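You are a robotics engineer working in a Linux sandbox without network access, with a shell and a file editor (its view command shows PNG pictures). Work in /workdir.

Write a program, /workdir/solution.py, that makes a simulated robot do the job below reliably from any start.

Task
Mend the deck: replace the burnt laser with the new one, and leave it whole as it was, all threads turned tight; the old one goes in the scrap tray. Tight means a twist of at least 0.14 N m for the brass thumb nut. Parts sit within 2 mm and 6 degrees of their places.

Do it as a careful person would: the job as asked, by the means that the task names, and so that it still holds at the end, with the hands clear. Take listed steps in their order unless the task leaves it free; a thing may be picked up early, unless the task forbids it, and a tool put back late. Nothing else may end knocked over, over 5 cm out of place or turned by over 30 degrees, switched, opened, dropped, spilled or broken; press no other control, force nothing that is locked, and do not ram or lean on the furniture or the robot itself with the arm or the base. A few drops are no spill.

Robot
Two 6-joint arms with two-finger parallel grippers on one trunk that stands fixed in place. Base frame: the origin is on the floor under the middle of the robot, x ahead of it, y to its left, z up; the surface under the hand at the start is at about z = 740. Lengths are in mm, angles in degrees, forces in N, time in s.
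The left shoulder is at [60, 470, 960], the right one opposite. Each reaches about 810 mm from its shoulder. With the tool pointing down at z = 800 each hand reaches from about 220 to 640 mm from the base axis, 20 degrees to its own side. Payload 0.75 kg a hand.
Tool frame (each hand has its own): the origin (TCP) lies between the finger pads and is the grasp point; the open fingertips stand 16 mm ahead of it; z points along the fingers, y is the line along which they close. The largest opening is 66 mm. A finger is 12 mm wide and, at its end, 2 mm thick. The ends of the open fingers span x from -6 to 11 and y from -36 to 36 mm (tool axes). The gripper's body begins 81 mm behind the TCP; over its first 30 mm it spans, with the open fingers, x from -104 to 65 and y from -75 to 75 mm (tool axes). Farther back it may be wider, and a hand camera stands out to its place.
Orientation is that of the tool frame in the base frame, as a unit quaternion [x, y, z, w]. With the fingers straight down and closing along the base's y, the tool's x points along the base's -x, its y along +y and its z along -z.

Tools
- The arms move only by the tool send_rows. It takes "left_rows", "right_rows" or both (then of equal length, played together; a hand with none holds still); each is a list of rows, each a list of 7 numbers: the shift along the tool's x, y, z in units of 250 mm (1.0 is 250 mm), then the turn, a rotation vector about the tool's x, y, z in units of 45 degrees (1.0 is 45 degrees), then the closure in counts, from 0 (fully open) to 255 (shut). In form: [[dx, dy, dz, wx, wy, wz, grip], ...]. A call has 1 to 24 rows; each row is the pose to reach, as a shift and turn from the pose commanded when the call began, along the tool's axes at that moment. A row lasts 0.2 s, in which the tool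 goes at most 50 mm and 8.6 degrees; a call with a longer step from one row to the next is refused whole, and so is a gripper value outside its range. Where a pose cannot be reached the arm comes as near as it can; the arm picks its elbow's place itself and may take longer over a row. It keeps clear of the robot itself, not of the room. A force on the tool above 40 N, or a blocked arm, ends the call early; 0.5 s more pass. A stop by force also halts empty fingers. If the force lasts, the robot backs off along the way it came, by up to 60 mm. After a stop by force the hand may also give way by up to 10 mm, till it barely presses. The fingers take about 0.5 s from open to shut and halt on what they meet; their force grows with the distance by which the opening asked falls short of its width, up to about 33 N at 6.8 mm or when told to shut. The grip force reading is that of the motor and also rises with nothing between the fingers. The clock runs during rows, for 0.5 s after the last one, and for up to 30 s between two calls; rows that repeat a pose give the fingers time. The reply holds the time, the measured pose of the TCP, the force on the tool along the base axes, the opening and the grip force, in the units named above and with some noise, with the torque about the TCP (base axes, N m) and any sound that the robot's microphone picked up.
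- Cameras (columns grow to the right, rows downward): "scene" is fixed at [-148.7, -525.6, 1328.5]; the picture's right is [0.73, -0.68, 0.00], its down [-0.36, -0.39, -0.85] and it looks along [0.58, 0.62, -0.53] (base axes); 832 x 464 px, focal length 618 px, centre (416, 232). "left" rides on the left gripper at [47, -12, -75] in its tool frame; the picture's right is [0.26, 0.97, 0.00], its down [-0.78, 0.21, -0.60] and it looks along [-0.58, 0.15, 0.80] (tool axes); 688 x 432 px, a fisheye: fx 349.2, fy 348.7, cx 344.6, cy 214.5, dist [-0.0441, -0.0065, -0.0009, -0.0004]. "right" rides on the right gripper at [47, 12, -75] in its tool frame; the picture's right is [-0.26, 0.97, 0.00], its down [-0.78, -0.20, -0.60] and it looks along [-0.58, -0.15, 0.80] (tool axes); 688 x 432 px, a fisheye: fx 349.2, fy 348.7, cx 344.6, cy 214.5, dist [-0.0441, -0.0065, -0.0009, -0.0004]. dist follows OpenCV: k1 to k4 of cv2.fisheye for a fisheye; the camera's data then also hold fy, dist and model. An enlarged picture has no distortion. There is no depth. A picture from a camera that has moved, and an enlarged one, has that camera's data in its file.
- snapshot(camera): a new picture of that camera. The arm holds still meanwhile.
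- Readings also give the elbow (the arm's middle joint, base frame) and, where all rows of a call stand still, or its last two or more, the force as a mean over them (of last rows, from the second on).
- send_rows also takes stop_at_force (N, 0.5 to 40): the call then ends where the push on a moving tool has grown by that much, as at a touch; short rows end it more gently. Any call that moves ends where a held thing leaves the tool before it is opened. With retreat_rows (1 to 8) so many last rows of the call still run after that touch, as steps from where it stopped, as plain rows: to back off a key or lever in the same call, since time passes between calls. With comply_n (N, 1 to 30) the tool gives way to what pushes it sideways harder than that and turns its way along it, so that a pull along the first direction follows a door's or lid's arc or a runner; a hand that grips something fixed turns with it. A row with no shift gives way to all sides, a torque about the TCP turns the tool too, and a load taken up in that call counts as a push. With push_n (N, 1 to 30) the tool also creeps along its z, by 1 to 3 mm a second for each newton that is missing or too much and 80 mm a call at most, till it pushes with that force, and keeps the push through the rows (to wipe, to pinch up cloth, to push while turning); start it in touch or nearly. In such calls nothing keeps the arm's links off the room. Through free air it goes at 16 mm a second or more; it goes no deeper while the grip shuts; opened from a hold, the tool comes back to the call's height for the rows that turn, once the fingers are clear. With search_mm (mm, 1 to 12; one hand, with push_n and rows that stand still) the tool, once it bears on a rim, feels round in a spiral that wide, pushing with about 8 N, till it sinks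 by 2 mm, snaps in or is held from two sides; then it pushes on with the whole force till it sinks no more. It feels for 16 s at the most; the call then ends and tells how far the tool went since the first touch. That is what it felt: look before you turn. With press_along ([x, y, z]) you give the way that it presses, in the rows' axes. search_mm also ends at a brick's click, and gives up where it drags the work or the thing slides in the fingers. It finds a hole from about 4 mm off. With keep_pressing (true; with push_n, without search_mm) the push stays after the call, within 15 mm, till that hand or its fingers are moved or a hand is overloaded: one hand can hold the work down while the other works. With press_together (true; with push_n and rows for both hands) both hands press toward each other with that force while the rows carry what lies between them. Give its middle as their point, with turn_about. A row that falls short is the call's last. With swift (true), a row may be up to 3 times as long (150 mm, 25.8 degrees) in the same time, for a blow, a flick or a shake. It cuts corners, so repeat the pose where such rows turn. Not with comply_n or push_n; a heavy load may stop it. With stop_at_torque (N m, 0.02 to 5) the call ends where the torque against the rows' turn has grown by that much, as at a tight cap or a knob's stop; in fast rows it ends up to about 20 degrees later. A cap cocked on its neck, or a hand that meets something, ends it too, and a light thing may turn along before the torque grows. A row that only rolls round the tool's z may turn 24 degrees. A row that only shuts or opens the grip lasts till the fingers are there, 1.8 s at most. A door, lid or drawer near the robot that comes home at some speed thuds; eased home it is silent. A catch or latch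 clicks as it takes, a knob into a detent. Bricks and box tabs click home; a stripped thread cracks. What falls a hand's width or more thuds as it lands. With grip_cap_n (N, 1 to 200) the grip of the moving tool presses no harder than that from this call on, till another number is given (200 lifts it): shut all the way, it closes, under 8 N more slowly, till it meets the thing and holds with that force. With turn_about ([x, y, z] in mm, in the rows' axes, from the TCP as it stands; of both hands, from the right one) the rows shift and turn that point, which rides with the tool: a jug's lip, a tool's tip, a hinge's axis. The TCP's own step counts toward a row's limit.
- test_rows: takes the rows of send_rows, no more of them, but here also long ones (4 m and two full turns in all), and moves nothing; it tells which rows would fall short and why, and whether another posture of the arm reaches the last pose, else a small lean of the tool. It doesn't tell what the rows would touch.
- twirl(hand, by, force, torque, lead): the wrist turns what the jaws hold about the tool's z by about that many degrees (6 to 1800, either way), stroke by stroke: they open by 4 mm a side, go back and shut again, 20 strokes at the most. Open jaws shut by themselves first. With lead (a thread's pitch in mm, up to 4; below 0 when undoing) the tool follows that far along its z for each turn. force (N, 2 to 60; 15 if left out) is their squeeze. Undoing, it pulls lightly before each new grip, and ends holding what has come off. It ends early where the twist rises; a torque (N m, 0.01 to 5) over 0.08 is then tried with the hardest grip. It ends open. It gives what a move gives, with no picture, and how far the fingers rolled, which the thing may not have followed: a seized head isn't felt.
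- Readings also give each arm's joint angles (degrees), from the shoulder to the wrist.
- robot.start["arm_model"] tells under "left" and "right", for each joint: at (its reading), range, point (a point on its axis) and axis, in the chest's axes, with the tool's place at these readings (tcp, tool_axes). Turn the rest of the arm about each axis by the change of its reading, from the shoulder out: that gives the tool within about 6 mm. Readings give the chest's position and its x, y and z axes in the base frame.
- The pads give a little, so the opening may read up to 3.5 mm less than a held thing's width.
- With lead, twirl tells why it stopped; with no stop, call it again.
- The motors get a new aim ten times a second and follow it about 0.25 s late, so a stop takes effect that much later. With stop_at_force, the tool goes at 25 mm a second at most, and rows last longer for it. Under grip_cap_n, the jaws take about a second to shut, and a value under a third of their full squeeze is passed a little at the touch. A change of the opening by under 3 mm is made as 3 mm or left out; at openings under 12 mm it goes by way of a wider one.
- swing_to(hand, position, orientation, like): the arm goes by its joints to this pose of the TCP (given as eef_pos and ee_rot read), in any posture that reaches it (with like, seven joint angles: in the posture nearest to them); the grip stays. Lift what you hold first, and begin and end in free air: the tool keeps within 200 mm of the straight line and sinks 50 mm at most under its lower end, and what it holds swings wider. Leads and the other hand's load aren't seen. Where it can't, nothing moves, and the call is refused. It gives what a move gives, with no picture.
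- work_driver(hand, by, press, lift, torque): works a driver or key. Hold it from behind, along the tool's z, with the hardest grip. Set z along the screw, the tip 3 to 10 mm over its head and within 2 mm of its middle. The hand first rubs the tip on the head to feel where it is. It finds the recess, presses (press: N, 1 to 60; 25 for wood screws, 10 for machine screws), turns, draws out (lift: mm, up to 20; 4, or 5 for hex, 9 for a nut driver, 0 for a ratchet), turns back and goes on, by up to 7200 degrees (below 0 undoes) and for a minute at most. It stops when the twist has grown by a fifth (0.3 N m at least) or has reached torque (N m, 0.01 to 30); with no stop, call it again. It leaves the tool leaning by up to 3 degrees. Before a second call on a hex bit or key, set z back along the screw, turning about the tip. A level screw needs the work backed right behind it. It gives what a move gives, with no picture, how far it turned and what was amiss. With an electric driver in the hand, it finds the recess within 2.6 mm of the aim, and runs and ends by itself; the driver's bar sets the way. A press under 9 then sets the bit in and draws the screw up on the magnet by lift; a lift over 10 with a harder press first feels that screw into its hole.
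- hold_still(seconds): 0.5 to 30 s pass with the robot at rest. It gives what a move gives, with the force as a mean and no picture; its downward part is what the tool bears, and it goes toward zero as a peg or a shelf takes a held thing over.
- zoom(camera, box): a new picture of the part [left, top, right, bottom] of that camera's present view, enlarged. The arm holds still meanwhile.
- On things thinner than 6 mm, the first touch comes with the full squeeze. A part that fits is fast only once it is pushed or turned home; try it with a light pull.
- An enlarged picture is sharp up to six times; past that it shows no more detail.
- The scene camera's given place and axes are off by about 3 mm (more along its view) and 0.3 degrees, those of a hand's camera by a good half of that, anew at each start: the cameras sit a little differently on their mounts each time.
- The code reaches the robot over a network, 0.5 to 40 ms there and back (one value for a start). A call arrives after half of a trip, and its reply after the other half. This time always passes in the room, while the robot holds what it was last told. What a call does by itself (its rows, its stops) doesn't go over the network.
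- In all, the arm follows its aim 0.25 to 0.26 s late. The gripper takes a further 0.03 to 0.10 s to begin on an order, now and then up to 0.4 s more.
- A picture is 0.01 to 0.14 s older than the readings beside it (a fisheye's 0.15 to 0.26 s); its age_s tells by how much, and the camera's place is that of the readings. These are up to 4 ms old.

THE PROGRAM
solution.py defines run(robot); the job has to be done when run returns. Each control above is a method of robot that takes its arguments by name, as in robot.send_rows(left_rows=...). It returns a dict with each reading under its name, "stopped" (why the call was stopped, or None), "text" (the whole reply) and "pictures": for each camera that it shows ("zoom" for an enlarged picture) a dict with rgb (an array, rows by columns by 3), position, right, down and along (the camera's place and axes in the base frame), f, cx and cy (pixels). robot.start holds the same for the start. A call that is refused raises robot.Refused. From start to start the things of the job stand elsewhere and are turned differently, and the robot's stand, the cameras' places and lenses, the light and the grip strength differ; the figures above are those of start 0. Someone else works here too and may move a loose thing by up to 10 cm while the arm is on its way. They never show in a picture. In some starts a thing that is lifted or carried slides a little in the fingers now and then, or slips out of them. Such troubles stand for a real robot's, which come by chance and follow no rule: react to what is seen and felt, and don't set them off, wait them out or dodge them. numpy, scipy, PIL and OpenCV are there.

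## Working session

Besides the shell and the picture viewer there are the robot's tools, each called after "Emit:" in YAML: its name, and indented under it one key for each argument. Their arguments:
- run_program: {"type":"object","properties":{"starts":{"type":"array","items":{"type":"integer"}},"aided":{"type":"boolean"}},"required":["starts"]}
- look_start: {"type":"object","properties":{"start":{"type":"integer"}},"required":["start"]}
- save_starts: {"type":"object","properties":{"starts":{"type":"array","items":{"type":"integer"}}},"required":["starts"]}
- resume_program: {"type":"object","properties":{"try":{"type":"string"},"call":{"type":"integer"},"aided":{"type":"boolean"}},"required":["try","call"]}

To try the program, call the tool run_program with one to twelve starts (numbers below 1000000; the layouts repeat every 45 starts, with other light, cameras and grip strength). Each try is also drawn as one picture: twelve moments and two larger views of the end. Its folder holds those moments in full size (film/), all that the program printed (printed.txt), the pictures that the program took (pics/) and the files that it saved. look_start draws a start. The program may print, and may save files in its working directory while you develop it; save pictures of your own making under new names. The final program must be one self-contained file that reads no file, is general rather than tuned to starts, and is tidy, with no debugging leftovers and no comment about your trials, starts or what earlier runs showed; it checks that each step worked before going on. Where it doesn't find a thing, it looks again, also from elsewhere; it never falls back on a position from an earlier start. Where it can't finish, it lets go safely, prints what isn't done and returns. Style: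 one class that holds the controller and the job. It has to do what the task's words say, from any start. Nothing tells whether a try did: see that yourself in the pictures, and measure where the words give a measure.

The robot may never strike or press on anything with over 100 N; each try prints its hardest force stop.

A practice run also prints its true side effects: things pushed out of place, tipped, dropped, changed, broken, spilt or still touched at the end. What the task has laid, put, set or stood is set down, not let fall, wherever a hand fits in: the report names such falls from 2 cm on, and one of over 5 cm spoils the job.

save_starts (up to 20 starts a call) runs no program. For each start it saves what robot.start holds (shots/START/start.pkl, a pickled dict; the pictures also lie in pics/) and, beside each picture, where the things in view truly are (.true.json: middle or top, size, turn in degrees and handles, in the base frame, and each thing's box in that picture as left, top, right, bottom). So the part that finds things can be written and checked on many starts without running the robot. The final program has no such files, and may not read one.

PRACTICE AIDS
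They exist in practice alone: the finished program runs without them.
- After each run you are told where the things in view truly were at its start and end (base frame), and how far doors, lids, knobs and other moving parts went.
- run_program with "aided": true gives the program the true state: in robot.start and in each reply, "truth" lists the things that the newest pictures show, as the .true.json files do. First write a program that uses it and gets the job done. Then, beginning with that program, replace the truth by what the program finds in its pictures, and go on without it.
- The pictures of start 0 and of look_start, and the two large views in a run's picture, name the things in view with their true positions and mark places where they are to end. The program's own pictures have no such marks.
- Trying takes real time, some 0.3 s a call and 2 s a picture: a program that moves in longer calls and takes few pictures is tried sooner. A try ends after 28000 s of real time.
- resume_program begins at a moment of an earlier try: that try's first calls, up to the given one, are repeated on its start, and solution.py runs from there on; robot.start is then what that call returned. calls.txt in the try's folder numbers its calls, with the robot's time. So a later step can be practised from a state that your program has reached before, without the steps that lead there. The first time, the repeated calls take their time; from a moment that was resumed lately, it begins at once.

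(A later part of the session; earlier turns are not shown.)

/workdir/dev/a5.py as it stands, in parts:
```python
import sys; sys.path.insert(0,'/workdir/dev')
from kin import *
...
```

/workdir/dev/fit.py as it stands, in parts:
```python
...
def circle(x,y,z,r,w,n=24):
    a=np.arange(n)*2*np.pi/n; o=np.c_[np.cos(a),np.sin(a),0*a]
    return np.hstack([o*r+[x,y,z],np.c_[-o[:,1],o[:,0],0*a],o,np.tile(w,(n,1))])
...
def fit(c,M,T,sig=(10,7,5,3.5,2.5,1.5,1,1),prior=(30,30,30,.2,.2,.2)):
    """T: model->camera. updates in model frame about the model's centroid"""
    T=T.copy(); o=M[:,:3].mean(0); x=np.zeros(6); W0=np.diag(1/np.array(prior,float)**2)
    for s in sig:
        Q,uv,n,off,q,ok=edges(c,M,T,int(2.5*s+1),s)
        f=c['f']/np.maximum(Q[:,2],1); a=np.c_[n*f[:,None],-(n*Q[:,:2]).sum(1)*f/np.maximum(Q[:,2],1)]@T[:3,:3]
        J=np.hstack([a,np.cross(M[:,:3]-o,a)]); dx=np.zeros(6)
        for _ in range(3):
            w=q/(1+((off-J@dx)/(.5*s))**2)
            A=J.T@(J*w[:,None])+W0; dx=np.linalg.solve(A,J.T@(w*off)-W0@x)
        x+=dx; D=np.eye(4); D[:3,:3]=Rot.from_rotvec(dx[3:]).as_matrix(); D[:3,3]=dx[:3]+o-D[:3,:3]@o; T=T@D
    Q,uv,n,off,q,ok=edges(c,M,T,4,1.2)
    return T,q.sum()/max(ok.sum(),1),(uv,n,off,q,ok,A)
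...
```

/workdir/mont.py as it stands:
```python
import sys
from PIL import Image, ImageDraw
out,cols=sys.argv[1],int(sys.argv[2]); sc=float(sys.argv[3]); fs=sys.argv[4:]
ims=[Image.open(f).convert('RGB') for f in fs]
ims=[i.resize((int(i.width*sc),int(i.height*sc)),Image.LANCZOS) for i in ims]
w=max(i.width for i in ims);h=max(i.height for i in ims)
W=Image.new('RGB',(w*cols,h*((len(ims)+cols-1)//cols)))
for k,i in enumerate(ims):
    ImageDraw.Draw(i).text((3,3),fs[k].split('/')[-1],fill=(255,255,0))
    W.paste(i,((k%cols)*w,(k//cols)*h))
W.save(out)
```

```bash
cd /workdir; cat > dev/core.py <<'E'
import cv2
import numpy as np
from scipy.spatial.transform import Rotation

HANDS = ("left", "right")
DOWN = np.diag([-1.0, 1.0, -1.0])
LIGHT, DARK, RED, WARM, GREEN = (.33, .34, .33), (0, -.3, -.7), (1, 0, 0), (.7, .3, -1), (-1, 1, 0)


def turn(axis, degrees):
    return Rotation.from_rotvec(np.asarray(axis, float) * degrees, degrees=True).as_matrix()


def yaw(degrees):
    return turn((0, 0, 1), degrees)


def pitch(degrees):
    return turn((0, 1, 0), degrees)


def frame(position=(0, 0, 0), rotation=np.eye(3)):
    pose = np.eye(4)
    pose[:3, :3], pose[:3, 3] = rotation, position
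    return pose


def apply(pose, points):
    return np.asarray(points, float) @ pose[:3, :3].T + pose[:3, 3]


def rotvec(rotation):
    return Rotation.from_matrix(rotation).as_rotvec(degrees=True)


def blend(a, b, share):
    return frame(a[:3, 3] + share * (b[:3, 3] - a[:3, 3]),
                 a[:3, :3] @ turn(rotvec(a[:3, :3].T @ b[:3, :3]), share))


def raised(pose, height):
    return frame((0, 0, height)) @ pose


inv, norm = np.linalg.inv, np.linalg.norm


def line(a, b, outward, contrast, step=2.0):
    a, b = np.array(a, float), np.array(b, float)
    count = max(2, int(norm(b - a) / step))
    points = a + (b - a) * ((np.arange(count) + .5) / count)[:, None]
    return np.hstack([points, np.tile(np.r_[(b - a) / norm(b - a), outward, contrast], (count, 1))])


def box(x0, x1, y0, y1, z, contrast, step=2.0, cut=0.0):
    return np.vstack([line((x0, y0 + cut, z), (x0, y1 - cut, z), (-1, 0, 0), contrast, step),
                      line((x1, y0 + cut, z), (x1, y1 - cut, z), (1, 0, 0), contrast, step),
                      line((x0 + cut, y0, z), (x1 - cut, y0, z), (0, -1, 0), contrast, step),
                      line((x0 + cut, y1, z), (x1 - cut, y1, z), (0, 1, 0), contrast, step)])


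def ring(x, y, z, radius, contrast, count=24):
    angle = np.arange(count) * 2 * np.pi / count
    outward = np.c_[np.cos(angle), np.sin(angle), 0 * angle]
    tangent = np.c_[-outward[:, 1], outward[:, 0], 0 * angle]
    return np.hstack([outward * radius + [x, y, z], tangent, outward, np.tile(contrast, (count, 1))])


def less(contrast):
    return tuple(-c for c in contrast)


def finger_edges(opening):
    edges = []
    for side in (-1, 1):
        y = side * (opening / 2 - .14)
        near, far, outer = np.array([[8.47, y, 14.67], [-1.28, y, 14.67], [8.47, y + side * 2.41, 14.67]])
        back, flank = np.array([-.35, side * .1, -1]), np.array([.2, side * .43, -1])
        edges += [line(near, far, (0, -side, 0), DARK, .6), line(far + back, far + 16 * back, (0, -side, 0), DARK, .8),
                  line(outer + flank, outer + 12 * flank, (1, 0, 1), DARK, .6)]
    return np.vstack(edges)


CHASSIS = np.vstack([box(-73, 73, -86, 86, 22, RED, 3), box(-71, 71, -84, 84, 22, less(LIGHT), 3)]
                    + [ring(56 * a, 72 * b, 21.2, 4, RED) for a in (-1, 1) for b in (-1, 1)])
TOPS = np.vstack([box(-10, 10, -43.5, -4.5, 53, WARM), ring(0, 32, 58.5, 7, less(LIGHT))])


class Core:
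    def __init__(self, robot):
        self.robot, self.state = robot, robot.start
        self.sign = {"left": np.array([-1, 1, 1, -1, 1, -1.]), "right": np.ones(6)}
        self.shoulder = {"left": np.array([60, 470, 960.]), "right": np.array([60, -470, 960.])}
        self.aim = {h: None for h in HANDS}
        self.grip = {h: 0 for h in HANDS}
        self.mount = {h: frame((47.1, s * 12.5, -75.9), Rotation.from_matrix(np.array(
            [[-.2577 * s, .9662, 0], [-.7755, -.2068 * s, -.5965], [-.5768, -.1526 * s, .8025]]).T).as_matrix())
            for h, s in (("left", -1), ("right", 1))}
        self.lens = {h: dict(f=349.2, fy=348.7, cx=344.6, cy=214.5, dist=[-0.0441, -0.0065, -0.0009, -0.0004]) for h in HANDS}
        for h in HANDS:
            if h in robot.start["pictures"]:
                self.lens[h] = robot.start["pictures"][h]
        self.offset = {h: np.eye(4) for h in HANDS}
        self.play = {h: np.array([[-.05, .3, -.3, -.25, -.25, -.15], [.15, 3., .4, .25, .35, .2]]) for h in HANDS}
        self.deck = None

    # ---- kinematics
    def forward(self, hand, q):
        rotation = yaw(q[0])
        point = self.shoulder[hand] + rotation @ pitch(q[1]) @ [60, 0, 300]
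        rotation = rotation @ pitch(q[1] + q[2])
        point = point + 300 * rotation[:, 2]
        rotation = rotation @ yaw(q[3]) @ pitch(q[4]) @ yaw(q[5])
        return frame(point + 199.7 * rotation[:, 2], rotation)

    def inverse(self, hand, pose):
        upper, fore, crank = np.hypot(300, 60), 300.0, np.arctan2(60, 300)
        x, y, z = pose[:3, 3] - 199.7 * pose[:3, 2] - self.shoulder[hand]
        bend = np.arccos(np.clip((x * x + y * y + z * z - upper ** 2 - fore ** 2) / (2 * upper * fore), -1, 1))
        lift = np.arctan2(np.hypot(x, y), z) - np.arctan2(fore * np.sin(bend), upper + fore * np.cos(bend))
        q = np.degrees([np.arctan2(y, x), lift - crank, bend + crank])
        rest = (yaw(q[0]) @ pitch(q[1] + q[2])).T @ pose[:3, :3]
        return np.r_[q, np.degrees([np.arctan2(rest[1, 2], rest[0, 2]), np.arccos(rest[2, 2]),
                                    np.arctan2(rest[2, 1], -rest[2, 0])])]

    def reading(self, hand):
        return frame(self.state[hand + "_eef_pos"], Rotation.from_quat(self.state[hand + "_ee_rot"]).as_matrix())

    def heading(self, hand, pose):
        x, y = pose[:2, 3] - self.shoulder[hand][:2]
        return yaw(np.degrees(np.arctan2(y, x)))

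    def corrected(self, hand, pose, offset):
        heading = self.heading(hand, pose)
        return frame(pose[:3, 3] + heading @ offset[:3, 3], heading @ offset[:3, :3] @ heading.T @ pose[:3, :3])

    def tool(self, hand):
        return self.corrected(hand, self.reading(hand), self.offset[hand])

    def as_read(self, hand, pose):
        guess = pose
        for _ in range(3):
            heading, offset = self.heading(hand, guess), self.offset[hand]
            guess = frame(pose[:3, 3] - heading @ offset[:3, 3], heading @ offset[:3, :3].T @ heading.T @ pose[:3, :3])
        return guess

    def learn_offset(self, hand, true):
        read = self.reading(hand)
        heading = self.heading(hand, read)
        self.offset[hand] = frame(heading.T @ (true[:3, 3] - read[:3, 3]), heading.T @ true[:3, :3] @ read[:3, :3].T @ heading)

    def joints(self, hand):
        return self.inverse(hand, self.reading(hand))

    # ---- motion
    def call(self, name, **arguments):
        self.state = getattr(self.robot, name)(**arguments)
        return self.state

    def anchor(self, hand):
        q = self.joints(hand) - self.play[hand].mean(0)
        q[2] = max(q[2], 17)
        pose = self.forward(hand, q)
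        self.call("swing_to", hand=hand, position=pose[:3, 3].tolist(),
                  orientation=Rotation.from_matrix(pose[:3, :3]).as_quat().tolist(), like=self.state[hand + "_joint angles"])
        self.aim[hand] = q

    def send(self, hand, aims, **options):
        """Plays joint aims, one per row."""
        if self.aim[hand] is None:
            self.anchor(hand)
        path, last = [], self.aim[hand]
        for q in aims:
            q = np.array(q, float)
            q[2] = max(q[2], 15)
            step = inv(self.forward(hand, last)) @ self.forward(hand, q)
            count = int(max(norm(step[:3, 3]) / 42, norm(rotvec(step[:3, :3])) / 7.8)) + 1
            path += [last + (q - last) * k / count for k in range(1, count + 1)]
            last = q
        for first in range(0, len(path), 24):
            origin = inv(self.forward(hand, self.aim[hand]))
            steps = [origin @ self.forward(hand, q) for q in path[first:first + 24]]
            rows = [[*(s[:3, 3] / 250), *(rotvec(s[:3, :3]) / 45), self.grip[hand]] for s in steps]
            self.call("send_rows", **{hand + "_rows": np.array(rows).tolist()}, **options)
            if self.state["stopped"] or {"push_n", "comply_n"} & set(options):
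                self.aim[hand] = None
                return False
            self.aim[hand] = path[first:first + 24][-1]
        return True

    def lead(self, hand, wanted, change, least):
        """The aim that brings each joint to its wanted angle despite its friction."""
        low, high = self.play[hand]
        idle = np.clip(wanted - self.aim[hand], low + .3 * (high - low), high - .3 * (high - low))
        return wanted - np.where(change > least, low, np.where(change < -least, high, idle))

    def glide(self, hand, goal, step=25.0, **options):
        if self.aim[hand] is None:
            self.anchor(hand)
        start, goal = self.reading(hand), self.as_read(hand, goal)
        first, last = self.inverse(hand, start), self.inverse(hand, goal)
        count = int(max(norm(goal[:3, 3] - start[:3, 3]) / step, norm((last - first)[3:]) / 7.5)) + 1
        aims, before = [], first
        for k in range(1, count + 1):
            q = self.inverse(hand, blend(start, goal, k / count))
            if abs(last[5] - first[5]) > 60:
                q = self.inverse(hand, frame(blend(start, goal, k / count)[:3, 3], self.forward(hand, first + (last - first) * k / count)[:3, :3]))
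            aims.append(self.lead(hand, q, q - before, .15 / count))
            before = q
        return self.send(hand, aims, **options)

    def jacobian(self, hand, q, point):
        pose = self.forward(hand, q)
        columns = []
        for nudge in np.eye(6) * .01:
            moved = self.forward(hand, q + nudge)
            columns.append(np.r_[apply(moved, point) - apply(pose, point), rotvec(moved[:3, :3] @ pose[:3, :3].T)] / .01)
        return np.array(columns).T

    def miss(self, hand, goal, point):
        tool = self.tool(hand)
        return np.r_[apply(goal, point) - apply(tool, point), rotvec(goal[:3, :3] @ tool[:3, :3].T)]

    def settle(self, hand, goal, across=.6, height=1.0, angle=1.0, point=(0, 0, 10), tries=8):
        if self.aim[hand] is None:
            self.anchor(hand)
        scale = 1 / np.array([across, across, height, angle, angle, angle])
        least = np.array([.02, .05, .25, .25, .22, .25])
        extra = np.zeros(6)
        for attempt in range(tries + 1):
            miss = self.miss(hand, goal, point) * scale
            if max(norm(miss[:2]), abs(miss[2]), norm(miss[3:])) <= 1 or attempt == tries:
                break
            q = self.joints(hand)
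            slope = self.jacobian(hand, q, point) * scale[:, None]
            best = None
            for frozen in range(16):
                free = np.array([1, 1] + [frozen >> k & 1 for k in range(4)], bool)
                change = np.zeros(6)
                part = slope[:, free]
                change[free] = np.linalg.solve(part.T @ part + .02 * np.eye(free.sum()), part.T @ miss)
                jumps = np.where(free, np.maximum(.38 - np.abs(change), .12), 0) * [0, 0, 1, 1, 1, 1]
                cost = norm(miss - slope @ change) ** 2 + norm(slope * jumps) ** 2
                if best is None or cost < best[0]:
                    best = cost, change
            change = best[1]
            moving = np.abs(change) > np.array([.02, .04, .01, .01, .01, .01])
            way = np.sign(change) * moving
            aim = self.lead(hand, q + change * moving, way, .5) + np.where(extra * way > 0, extra, 0)
            self.send(hand, [aim])
            moved = self.joints(hand) - q
            stuck = moving & (moved * way < .4 * np.abs(change))
            extra = np.where(stuck, np.where(extra * way > 0, extra, 0) + way * np.array([.06, .3, .12, .12, .12, .1]), 0)
            for j in np.flatnonzero(moving & ~stuck & (np.abs(moved) > .08)):
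                edge = self.play[hand][int(way[j] < 0)]
                edge[j] += (.6 if j < 2 else .15) * (q[j] + moved[j] - aim[j] - edge[j])
        self.trace("settle", hand, attempt, self.miss(hand, goal, point))
        return attempt < tries

    def jaws(self, hand, opening, **options):
        self.grip[hand] = float(np.clip(255 * (1 - opening / 66), 0, 255))
        if self.aim[hand] is None:
            self.anchor(hand)
        self.send(hand, [self.lead(hand, self.joints(hand), np.zeros(6), 1)], **options)
        return self.state[hand + "_gripper_width"]

    def trace(self, *a):
        print("%6.1f" % self.state["time"], *[np.round(v, 2) if isinstance(v, (np.ndarray, float)) else v for v in a])

    # ---- vision
    def zoom(self, hand, points, margin=10):
        """An enlarged picture of these points, given in the tool frame."""
        lens, local = self.lens[hand], apply(inv(self.mount[hand]), points)
        radius = np.maximum(norm(local[:, :2], axis=1), 1e-6)
        angle = np.minimum(np.arctan2(radius, local[:, 2]), .85)
        angle = angle * (1 + sum(k * angle ** (2 * i + 2) for i, k in enumerate(lens["dist"])))
        pixels = local[:, :2] * (angle / radius)[:, None] * [lens["f"], lens["fy"]] + [lens["cx"], lens["cy"]]
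        low = np.clip(pixels.min(0) - margin, [100, 0], [500, 340])
        high = np.clip(pixels.max(0) + margin, low + 80, [590, 432])
        view = dict(self.robot.zoom(camera=hand, box=[int(v) for v in (*low, *high)])["pictures"]["zoom"])
        view["smooth"] = cv2.GaussianBlur(view["rgb"].astype(np.float32), (0, 0), .7)
        view["hidden"] = np.zeros(view["rgb"].shape[:2], np.uint8)
        view["hand"], view["pose"] = hand, self.tool(hand) @ self.mount[hand]
        half = self.state[hand + "_gripper_width"] / 2
        for side in (-1, 1):
            hull = [(x, side * (half + y), z) for x, y, z in ((9.5, -.7, 15.5), (-2.3, -.7, 15.5), (9.5, 3, 15.5),
                    (20, -.7, -40), (-22, -.7, -40), (20, 28, -40), (-22, 28, -40))]
            self.hide(view, apply(inv(self.mount[hand]), hull))
        return view

    def hide(self, view, corners):
        outline = cv2.convexHull(np.clip(self.project(view, corners), -3e4, 3e4).astype(np.int32))
        cv2.fillConvexPoly(view["hidden"], outline, 1)

    @staticmethod
    def project(view, points):
        return points[..., :2] / np.maximum(points[..., 2:], 1) * view["f"] + [view["cx"] - .5, view["cy"] - .5]

    def match_edges(self, view, model, pose, spread):
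        points = apply(pose, model[:, :3])
        pixels = self.project(view, points)
        along = self.project(view, points + .1 * model[:, 3:6] @ pose[:3, :3].T) - pixels
        outward = self.project(view, points + .1 * model[:, 6:9] @ pose[:3, :3].T) - pixels
        normal = np.c_[-along[:, 1], along[:, 0]] / (norm(along, axis=1, keepdims=True) + 1e-9)
        normal *= np.sign((outward * normal).sum(1))[:, None]
        size = np.array(view["hidden"].shape[::-1])
        column, row = np.clip(pixels, 0, size - 1).astype(int).T
        seen = (points[:, 2] > 20) & ((pixels > 3) & (pixels < size - 4)).all(1) & (view["hidden"][row, column] == 0)
        reach = int(2.5 * spread + 3)
        steps = np.arange(-reach, reach + 1.0)
        grid = (pixels[:, None] + steps[:, None] * normal[:, None]).astype(np.float32)
        colours = cv2.remap(view["smooth"], grid[..., 0], grid[..., 1], cv2.INTER_LINEAR, borderMode=cv2.BORDER_REPLICATE)
        profile = (colours * model[:, None, 9:12]).sum(2)
        fall = (profile[:, :-2] - profile[:, 2:]) / 2
        before, peak, after = fall[:, :-2], fall[:, 1:-1], fall[:, 2:]
        strength = np.where((peak >= before) & (peak > after) & (peak > 1.2), peak / (colours.mean(2)[:, 2:-2] + 25), 0)
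        shift = steps[2:-2] + np.clip(.5 * (before - after) / np.minimum(before - 2 * peak + after, -1e-6), -.5, .5)
        quality = strength / (strength + .05) * np.exp(-.5 * (shift / spread) ** 2)
        best = np.arange(len(model)), quality.argmax(1)
        return points, normal, shift[best], quality[best] * seen, seen

    def fit(self, view, model, pose, slack, doubt):
        """pose: model to camera; slack in px; doubt: sd of shift (mm) and turn (deg) in model axes."""
        centre = model[:, :3].mean(0)
        stiffness = np.diag(1 / (np.array(doubt, float) * [1, 1, 1, *[np.pi / 180] * 3]) ** 2)
        total = np.zeros(6)
        for spread in [*np.geomspace(slack, 1.2, 2 + int(2.5 * np.log(slack))), 1.2]:
            points, normal, shift, quality, _ = self.match_edges(view, model, pose, spread)
            depth = np.maximum(points[:, 2:], 1)
            pull = np.c_[normal, -(normal * points[:, :2]).sum(1, keepdims=True) / depth] * view["f"] / depth @ pose[:3, :3]
            slope = np.hstack([pull, np.cross(model[:, :3] - centre, pull)])
            change = np.zeros(6)
            for _ in range(3):
                weight = quality / (1 + ((shift - slope @ change) / (.5 * spread)) ** 2) / 8
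                change = np.linalg.solve(slope.T @ (slope * weight[:, None]) + stiffness,
                                         slope.T @ (weight * shift) - stiffness @ total)
            total += change
            rotation = Rotation.from_rotvec(change[3:]).as_matrix()
            pose = pose @ frame(change[:3] + centre - rotation @ centre, rotation)
        *_, quality, seen = self.match_edges(view, model, pose, 1.5)
        return pose, quality.sum() / max(seen.sum(), 30)

    def calibrate(self, hand):
        edges = finger_edges(self.state[hand + "_gripper_width"])
        view = self.zoom(hand, edges[:, :3], 14)
        view["hidden"][:] = 0
        pose, score = self.fit(view, edges, inv(self.mount[hand]), 25, (4, 4, 4, .01, .01, .01))
        self.trace("calib", hand, score, inv(pose)[:3, 3] - self.mount[hand][:3, 3])
        self.mount[hand] = inv(pose)
        return score
E
cat > dev/dbg.py <<'E'


import pickle
np.set_printoptions(precision=2, suppress=True, linewidth=200)
class Dev(Core):
    views = []
    def zoom(s, hand, points, margin=10):
        v = Core.zoom(s, hand, points, margin)
        s.views.append(dict({k: v[k] for k in v if k not in ('smooth',)}, tool=s.tool(hand), mount=s.mount[hand].copy(), read=s.reading(hand), t=s.state['time'], width=s.state[hand+'_gripper_width'], truth=s.state.get('truth')))
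        return v
    def save(s):
        pickle.dump((s.views, {k: getattr(s, k) for k in ('aim', 'grip', 'mount', 'offset', 'play', 'deck')}), open('log.pkl', 'wb'))
    def load(s, run):
        for k, v in pickle.load(open(f'/workdir/runs/{run}/log.pkl', 'rb'))[1].items(): setattr(s, k, v)
    def tell(s, tag, h):
        r = s.state
        print('%6.1f' % r['time'], tag, 'tool', s.tool(h)[:3, 3], 'q', s.joints(h), 'F', r[h+'_ft_force'], 'T', r[h+'_torque'], 'w', r[h+'_gripper_width'], r[h+'_grasp_force'], r['stopped'])
        extra = [l for l in r['text'].split('\n') if not l.startswith(('time', 'left_', 'right_', 'chest', 'left joints', 'right joints'))]
        if extra: print('      ', extra)
    def truth(s, *names):
        r = s.robot.snapshot(camera='scene')
        out = [t for t in r['truth'] if 'centre' in t and any(n in t['name'] for n in names)]
        print('   truth', [(t['name'][:9], t['centre'], t['yaw'], t['tilt']) for t in out])
        return out
    def look_deck(s, h, model=CHASSIS, wide=False):
        v = s.zoom(h, apply(inv(s.tool(h)) @ s.deck, CHASSIS[:, :3]), 25 if wide else 8)
        rng = np.random.default_rng(0); best = None
        for k in range(100 if wide else 1):
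            E = frame(rng.normal(0, 3, 3), turn(rng.normal(0, 2, 3), 1)) if k else np.eye(4)
            T, sc = s.fit(v, model, inv(s.tool(h) @ E @ s.mount[h]) @ s.deck, 20 if wide else 7, (30, 30, 30, 8, 8, 8) if wide else (3, 3, 3, 1, 1, 1))
            if best is None or sc > best[1]: best = T, sc
            if sc > .55: break
        true = s.deck @ inv(best[0]) @ inv(s.mount[h]); old = s.tool(h)
        s.trace('look', h, k, best[1], true[:3, 3] - old[:3, 3], rotvec(true[:3, :3] @ old[:3, :3].T))
        s.learn_offset(h, true); s.views[-1]['tool'] = true
        return v
E
cat > dev/e6.py <<'E'
def run(robot):
    d=Dev(robot)
    try:
        D=np.array(d.truth('drive deck')[0]['centre']); D[2]=748; d.deck=frame(D)
        at=lambda x,y,z,a=0: d.deck@frame((x,y,z),yaw(a)@DOWN)
        d.glide('left',frame((280,300,1000),DOWN))
        h='right'
        d.glide(h,at(-100,-150,130)); d.calibrate(h)
        d.glide(h,at(0,-30,160)); d.look_deck(h,np.vstack([CHASSIS,TOPS]),True)
        d.glide(h,at(0,-70,95,45)); d.jaws(h,36); d.look_deck(h)
        d.settle(h,at(0,-70,90,45)); d.look_deck(h)
        d.glide(h,at(0,-70,72,45),step=6); d.tell('down',h)
        d.settle(h,at(0,-70,71,45)); d.look_deck(h); d.settle(h,at(0,-70,71,45)); d.tell('down',h)
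        d.zoom(h,[(-20,-20,10),(20,20,10),(20,-20,10),(-20,20,10)])
        for k in range(4):
            d.call('twirl',hand=h,by=-720,force=20,torque=0.5,lead=-1.0); d.aim[h]=None; d.tell('twirl',h); d.truth('nut','deck','bridge')
            d.zoom(h,[(-20,-20,10),(20,20,10),(20,-20,10),(-20,20,10)])
            if d.state[h+'_gripper_width']<23: break
    finally: d.save()
E
cat dev/core.py dev/dbg.py dev/e6.py > solution.py
```

```text
(no output)
```

Emit:
run_program:
  starts: [0]
  aided: true

```text
start 0: the program ran to its end; ended at 69 s after 36 calls; force stops 0; side effects: drive nut1 is still touched; picture: runs/010_start0/film.png
truly, at the start (base frame, mm): new laser middle [345.0, -270.0, 756.0], turned -145.0 degrees; clamp bridge middle [365.0, -40.0, 798.0], turned -90.0 degrees; laser clip middle [365.0, -76.0, 782.0], turned -90.0 degrees; brass thumb nut middle [365.0, 30.0, 808.0], turned -90.0 degrees; brass thumb nut middle [365.0, -110.0, 808.0], turned -90.0 degrees; burnt laser middle [365.0, -66.0, 776.0], turned -90.0 degrees; scrap tray top [380.0, 175.0, 752.0], turned -90.0 degrees; drive deck chassis middle [365.0, -40.0, 779.0], turned -90.0 degrees; scrap tray middle [380.0, 175.0, 759.0], turned -90.0 degrees; blue job tray middle [325.0, -40.0, 767.0], turned -90.0 degrees; leaflet middle [583.0, -13.0, 873.0], turned -89.0 degrees
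truly, at the end (base frame, mm): new laser middle [345.0, -270.0, 756.0], turned -145.0 degrees; clamp bridge middle [361.0, -44.0, 798.0], turned -93.0 degrees; laser clip middle [359.0, -80.0, 782.0], turned -93.0 degrees; brass thumb nut middle [364.0, 26.0, 808.0], turned -93.0 degrees; brass thumb nut middle [357.0, -114.0, 809.0], turned 67.0 degrees; burnt laser middle [360.0, -70.0, 776.0], turned -93.0 degrees; scrap tray top [380.0, 175.0, 752.0], turned -90.0 degrees; drive deck chassis middle [361.0, -44.0, 779.0], turned -93.0 degrees; blue job tray middle [325.0, -40.0, 767.0], turned -90.0 degrees; leaflet middle [583.0, -13.0, 873.0], turned -89.0 degrees; scrap tray middle [380.0, 175.0, 759.0], turned -90.0 degrees
   truth [('drive dec', [365.0, -40.0, 779.0], -90.0, 0)]
   6.5 calib right 0.86 [ 1.89  2.   -2.46]
   8.4 look right 99 0.43 [  9.61 -15.05   1.1 ] [ 0.01  8.11 -2.65]
  13.9 look right 0 0.28 [0.37 0.17 2.45] [-0.32 -0.24  0.39]
  15.6 settle right 2 [-0.39 -0.24  0.66  0.24  0.21  0.1 ]
  15.6 look right 0 0.27 [1.01 0.13 0.17] [ 0.48 -0.14  0.23]
  16.8 down tool [ 365.16 -111.19  822.81] q [54.51 31.88 91.76 -8.31 52.01 12.73] F [-0.2, -0.8, 14.7] T [-0.01, 0.43, 0.04] w 36.0 0.5 None
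  22.6 settle right 8 [-1.15 -0.26 -2.91 -0.28  0.45 -0.02]
  22.6 look right 0 0.44 [-1.8  -0.06 -0.63] [-1.06  0.1  -1.08]
  28.6 settle right 8 [ 0.01 -0.3  -1.88  0.21 -0.33 -0.24]
  28.6 down tool [ 365.05 -109.66  820.88] q [54.07 32.19 91.44 -7.18 51.61  9.9 ] F [-11.6, -12.8, 22.1] T [0.41, 0.11, 0.08] w 35.8 0.1 None
  69.1 twirl tool [ 364.95 -114.72  828.98] q [  54.34   32.18   89.61   -8.55   56.22 -175.28] F [5.9, 2.3, 1.5] T [0.17, 0.22, -0.01] w 20.6 19.0 the arm has no room for the strokes
       ['fingers rolled: -163.0', 'strokes: 5', 'stopped: the arm has no room for the strokes']
   truth [('clamp bri', [361.0, -44.0, 798.0], -93.0, 0), ('brass thu', [364.0, 26.0, 808.0], -93.0, 0), ('brass thu', [357.0, -114.0, 809.0], 67.0, 0), ('drive dec', [361.0, -44.0, 779.0], -93.0, 0)]
```

```bash
cd /workdir; D=$(ls -d runs/*|tail -1); head -c 2500 $D/printed.txt; python3 mont.py pics/m.png 4 0.5 $(ls $D/pics/*zoom.png | tail -8)
```

```text
   truth [('drive dec', [365.0, -40.0, 779.0], -90.0, 0)]
   6.5 calib right 0.86 [ 1.89  2.   -2.46]
   8.4 look right 99 0.43 [  9.61 -15.05   1.1 ] [ 0.01  8.11 -2.65]
  13.9 look right 0 0.28 [0.37 0.17 2.45] [-0.32 -0.24  0.39]
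  15.6 settle right 2 [-0.39 -0.24  0.66  0.24  0.21  0.1 ]
  15.6 look right 0 0.27 [1.01 0.13 0.17] [ 0.48 -0.14  0.23]
  16.8 down tool [ 365.16 -111.19  822.81] q [54.51 31.88 91.76 -8.31 52.01 12.73] F [-0.2, -0.8, 14.7] T [-0.01, 0.43, 0.04] w 36.0 0.5 None
  22.6 settle right 8 [-1.15 -0.26 -2.91 -0.28  0.45 -0.02]
  22.6 look right 0 0.44 [-1.8  -0.06 -0.63] [-1.06  0.1  -1.08]
  28.6 settle right 8 [ 0.01 -0.3  -1.88  0.21 -0.33 -0.24]
  28.6 down tool [ 365.05 -109.66  820.88] q [54.07 32.19 91.44 -7.18 51.61  9.9 ] F [-11.6, -12.8, 22.1] T [0.41, 0.11, 0.08] w 35.8 0.1 None
  69.1 twirl tool [ 364.95 -114.72  828.98] q [  54.34   32.18   89.61   -8.55   56.22 -175.28] F [5.9, 2.3, 1.5] T [0.17, 0.22, -0.01] w 20.6 19.0 the arm has no room for the strokes
       ['fingers rolled: -163.0', 'strokes: 5', 'stopped: the arm has no room for the strokes']
   truth [('clamp bri', [361.0, -44.0, 798.0], -93.0, 0), ('brass thu', [364.0, 26.0, 808.0], -93.0, 0), ('brass thu', [357.0, -114.0, 809.0], 67.0, 0), ('drive dec', [361.0, -44.0, 779.0], -93.0, 0)]
```

View /workdir/pics/m.png

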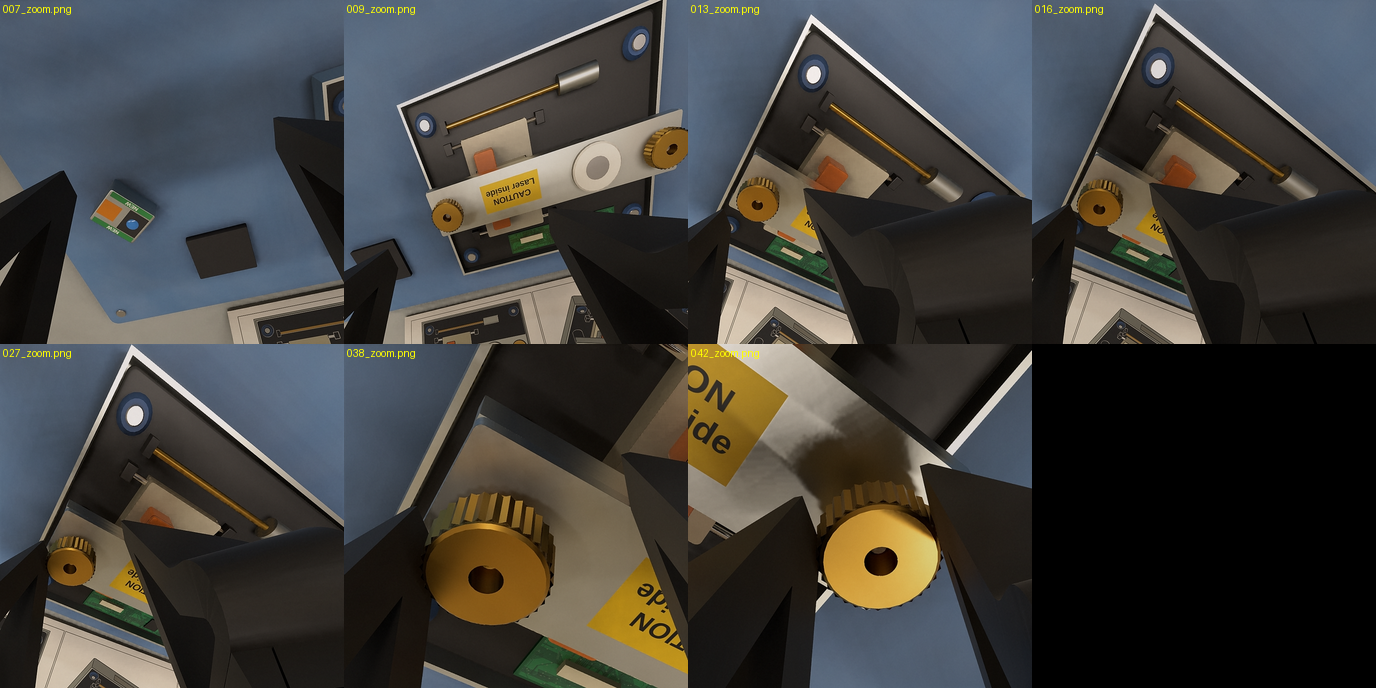

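```bash
cd /workdir; cat > dev/lab.py <<'E'
import sys; sys.path.insert(0,'/workdir/dev')
import pickle, os
from core import *
from PIL import Image
np.set_printoptions(precision=2,suppress=True,linewidth=200)
class FakeRobot: start={'pictures':{}}
C=Core(FakeRobot)
def prep(v):
    v['smooth']=cv2.GaussianBlur(v['rgb'].astype(np.float32),(0,0),.7)
    if 'hidden' not in v: v['hidden']=np.zeros(v['rgb'].shape[:2],np.uint8)
    return v
def ortho(v,T,z,x0,x1,y0,y1,res,step=10):
    """T: model->camera"""
    xs=np.arange(x1,x0,-res); ys=np.arange(y1,y0,-res)
    X,Y=np.meshgrid(xs,ys,indexing='ij'); uv=C.project(v,apply(T,np.dstack([X,Y,np.full_like(X,z,float)]))).astype(np.float32)
    img=cv2.remap(v['rgb'],uv[...,0],uv[...,1],cv2.INTER_LINEAR); img=(255*(img/255.)**.7).astype(np.uint8)
    if step:
      for x in np.arange(np.floor(x1/step)*step,x0+res,-step):
        r=int(round((x1-x)/res)); img[r,::5]=(0,255,255); cv2.putText(img,str(int(x)),(0,r),0,0.35,(255,255,0))
      for y in np.arange(np.floor(y1/step)*step,y0+res,-step):
        r=int(round((y1-y)/res)); img[::5,r]=(0,255,255); cv2.putText(img,str(int(y)),(r,10),0,0.35,(255,255,0))
    return img
def overlay(v,model,T,img=None):
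    img=(255*(v['rgb']/255.)**.7).astype(np.uint8) if img is None else img
    P,n,sh,q,seen=C.match_edges(v,model,T,1.5)
    for p,k,o in zip(C.project(v,P),q,seen):
        if o: cv2.circle(img,(int(p[0]*8),int(p[1]*8)),9,(0,255,0) if k>.25 else (255,0,255),-1,cv2.LINE_AA,3)
    return img
def sheet(ims,cols,scale=1,name='pics/m.png'):
    h=max(i.shape[0] for i in ims); w=max(i.shape[1] for i in ims); W=np.zeros((h*((len(ims)+cols-1)//cols),w*cols,3),np.uint8)
    for k,i in enumerate(ims): W[k//cols*h:k//cols*h+i.shape[0],k%cols*w:k%cols*w+i.shape[1]]=i
    Image.fromarray(cv2.resize(W,None,fx=scale,fy=scale,interpolation=cv2.INTER_AREA)).save(name)
E
cat > dev/prep1.py <<'E'
from lab import *
import fit as F, vis as V, kin
M=np.vstack([CHASSIS,TOPS]+[ring(0,y,67,3,less(WARM)) for y in(-70,70)]); rng=np.random.default_rng(0); out=[]
for st in (0,2,5,10,12,25):
    log,sh=pickle.load(open(f'/workdir/runs/008_start{st}/log.pkl','rb'))
    D=[t for t in sh[0]['truth'] if t['name'].startswith('drive')][0]['centre']; TD=frame((D[0],D[1],748))
    for c in sh:
        if c['tag']!='roll': continue
        h=c['hand']; p,R=kin.pose(c['reading'],h); Tt=frame(p,R); K=C.mount[h]; best=None
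        for j in range(150):
            E=V.upd(np.eye(4),np.r_[rng.normal(0,3,3),rng.normal(0,.03,3)])
            T,sc,info=F.fit(c,M,inv(Tt@E@K)@TD,sig=(20,14,10,7,5,3.5,2.5,1.5,1,1))
            if best is None or sc>best[1]: best=T,sc
            if sc>.47: break
        v=prep({k:c[k] for k in('rgb','f','cx','cy','hand')}); v['pose']=Tt@K; v['deck']=TD; v['T']=best[0]; v['start']=st
        for side in (-1,1):
            hull=[(x,side*(33+y),z) for x,y,z in ((9.5,-.7,15.5),(-2.3,-.7,15.5),(9.5,3,15.5),(20,-.7,-40),(-22,-.7,-40),(20,28,-40),(-22,28,-40))]
            C.hide(v,apply(inv(K),hull))
        del v['smooth']; out.append(v)
pickle.dump(out,open('/workdir/dev/deckviews.pkl','wb'))
ims=[ortho(out[i],out[i]['T'],z,-80,80,-92,92,.25) for i,z in((10,16),(14,16))]
sheet(ims,2)
E
python3 dev/prep1.py
```

```text
(no output)
```

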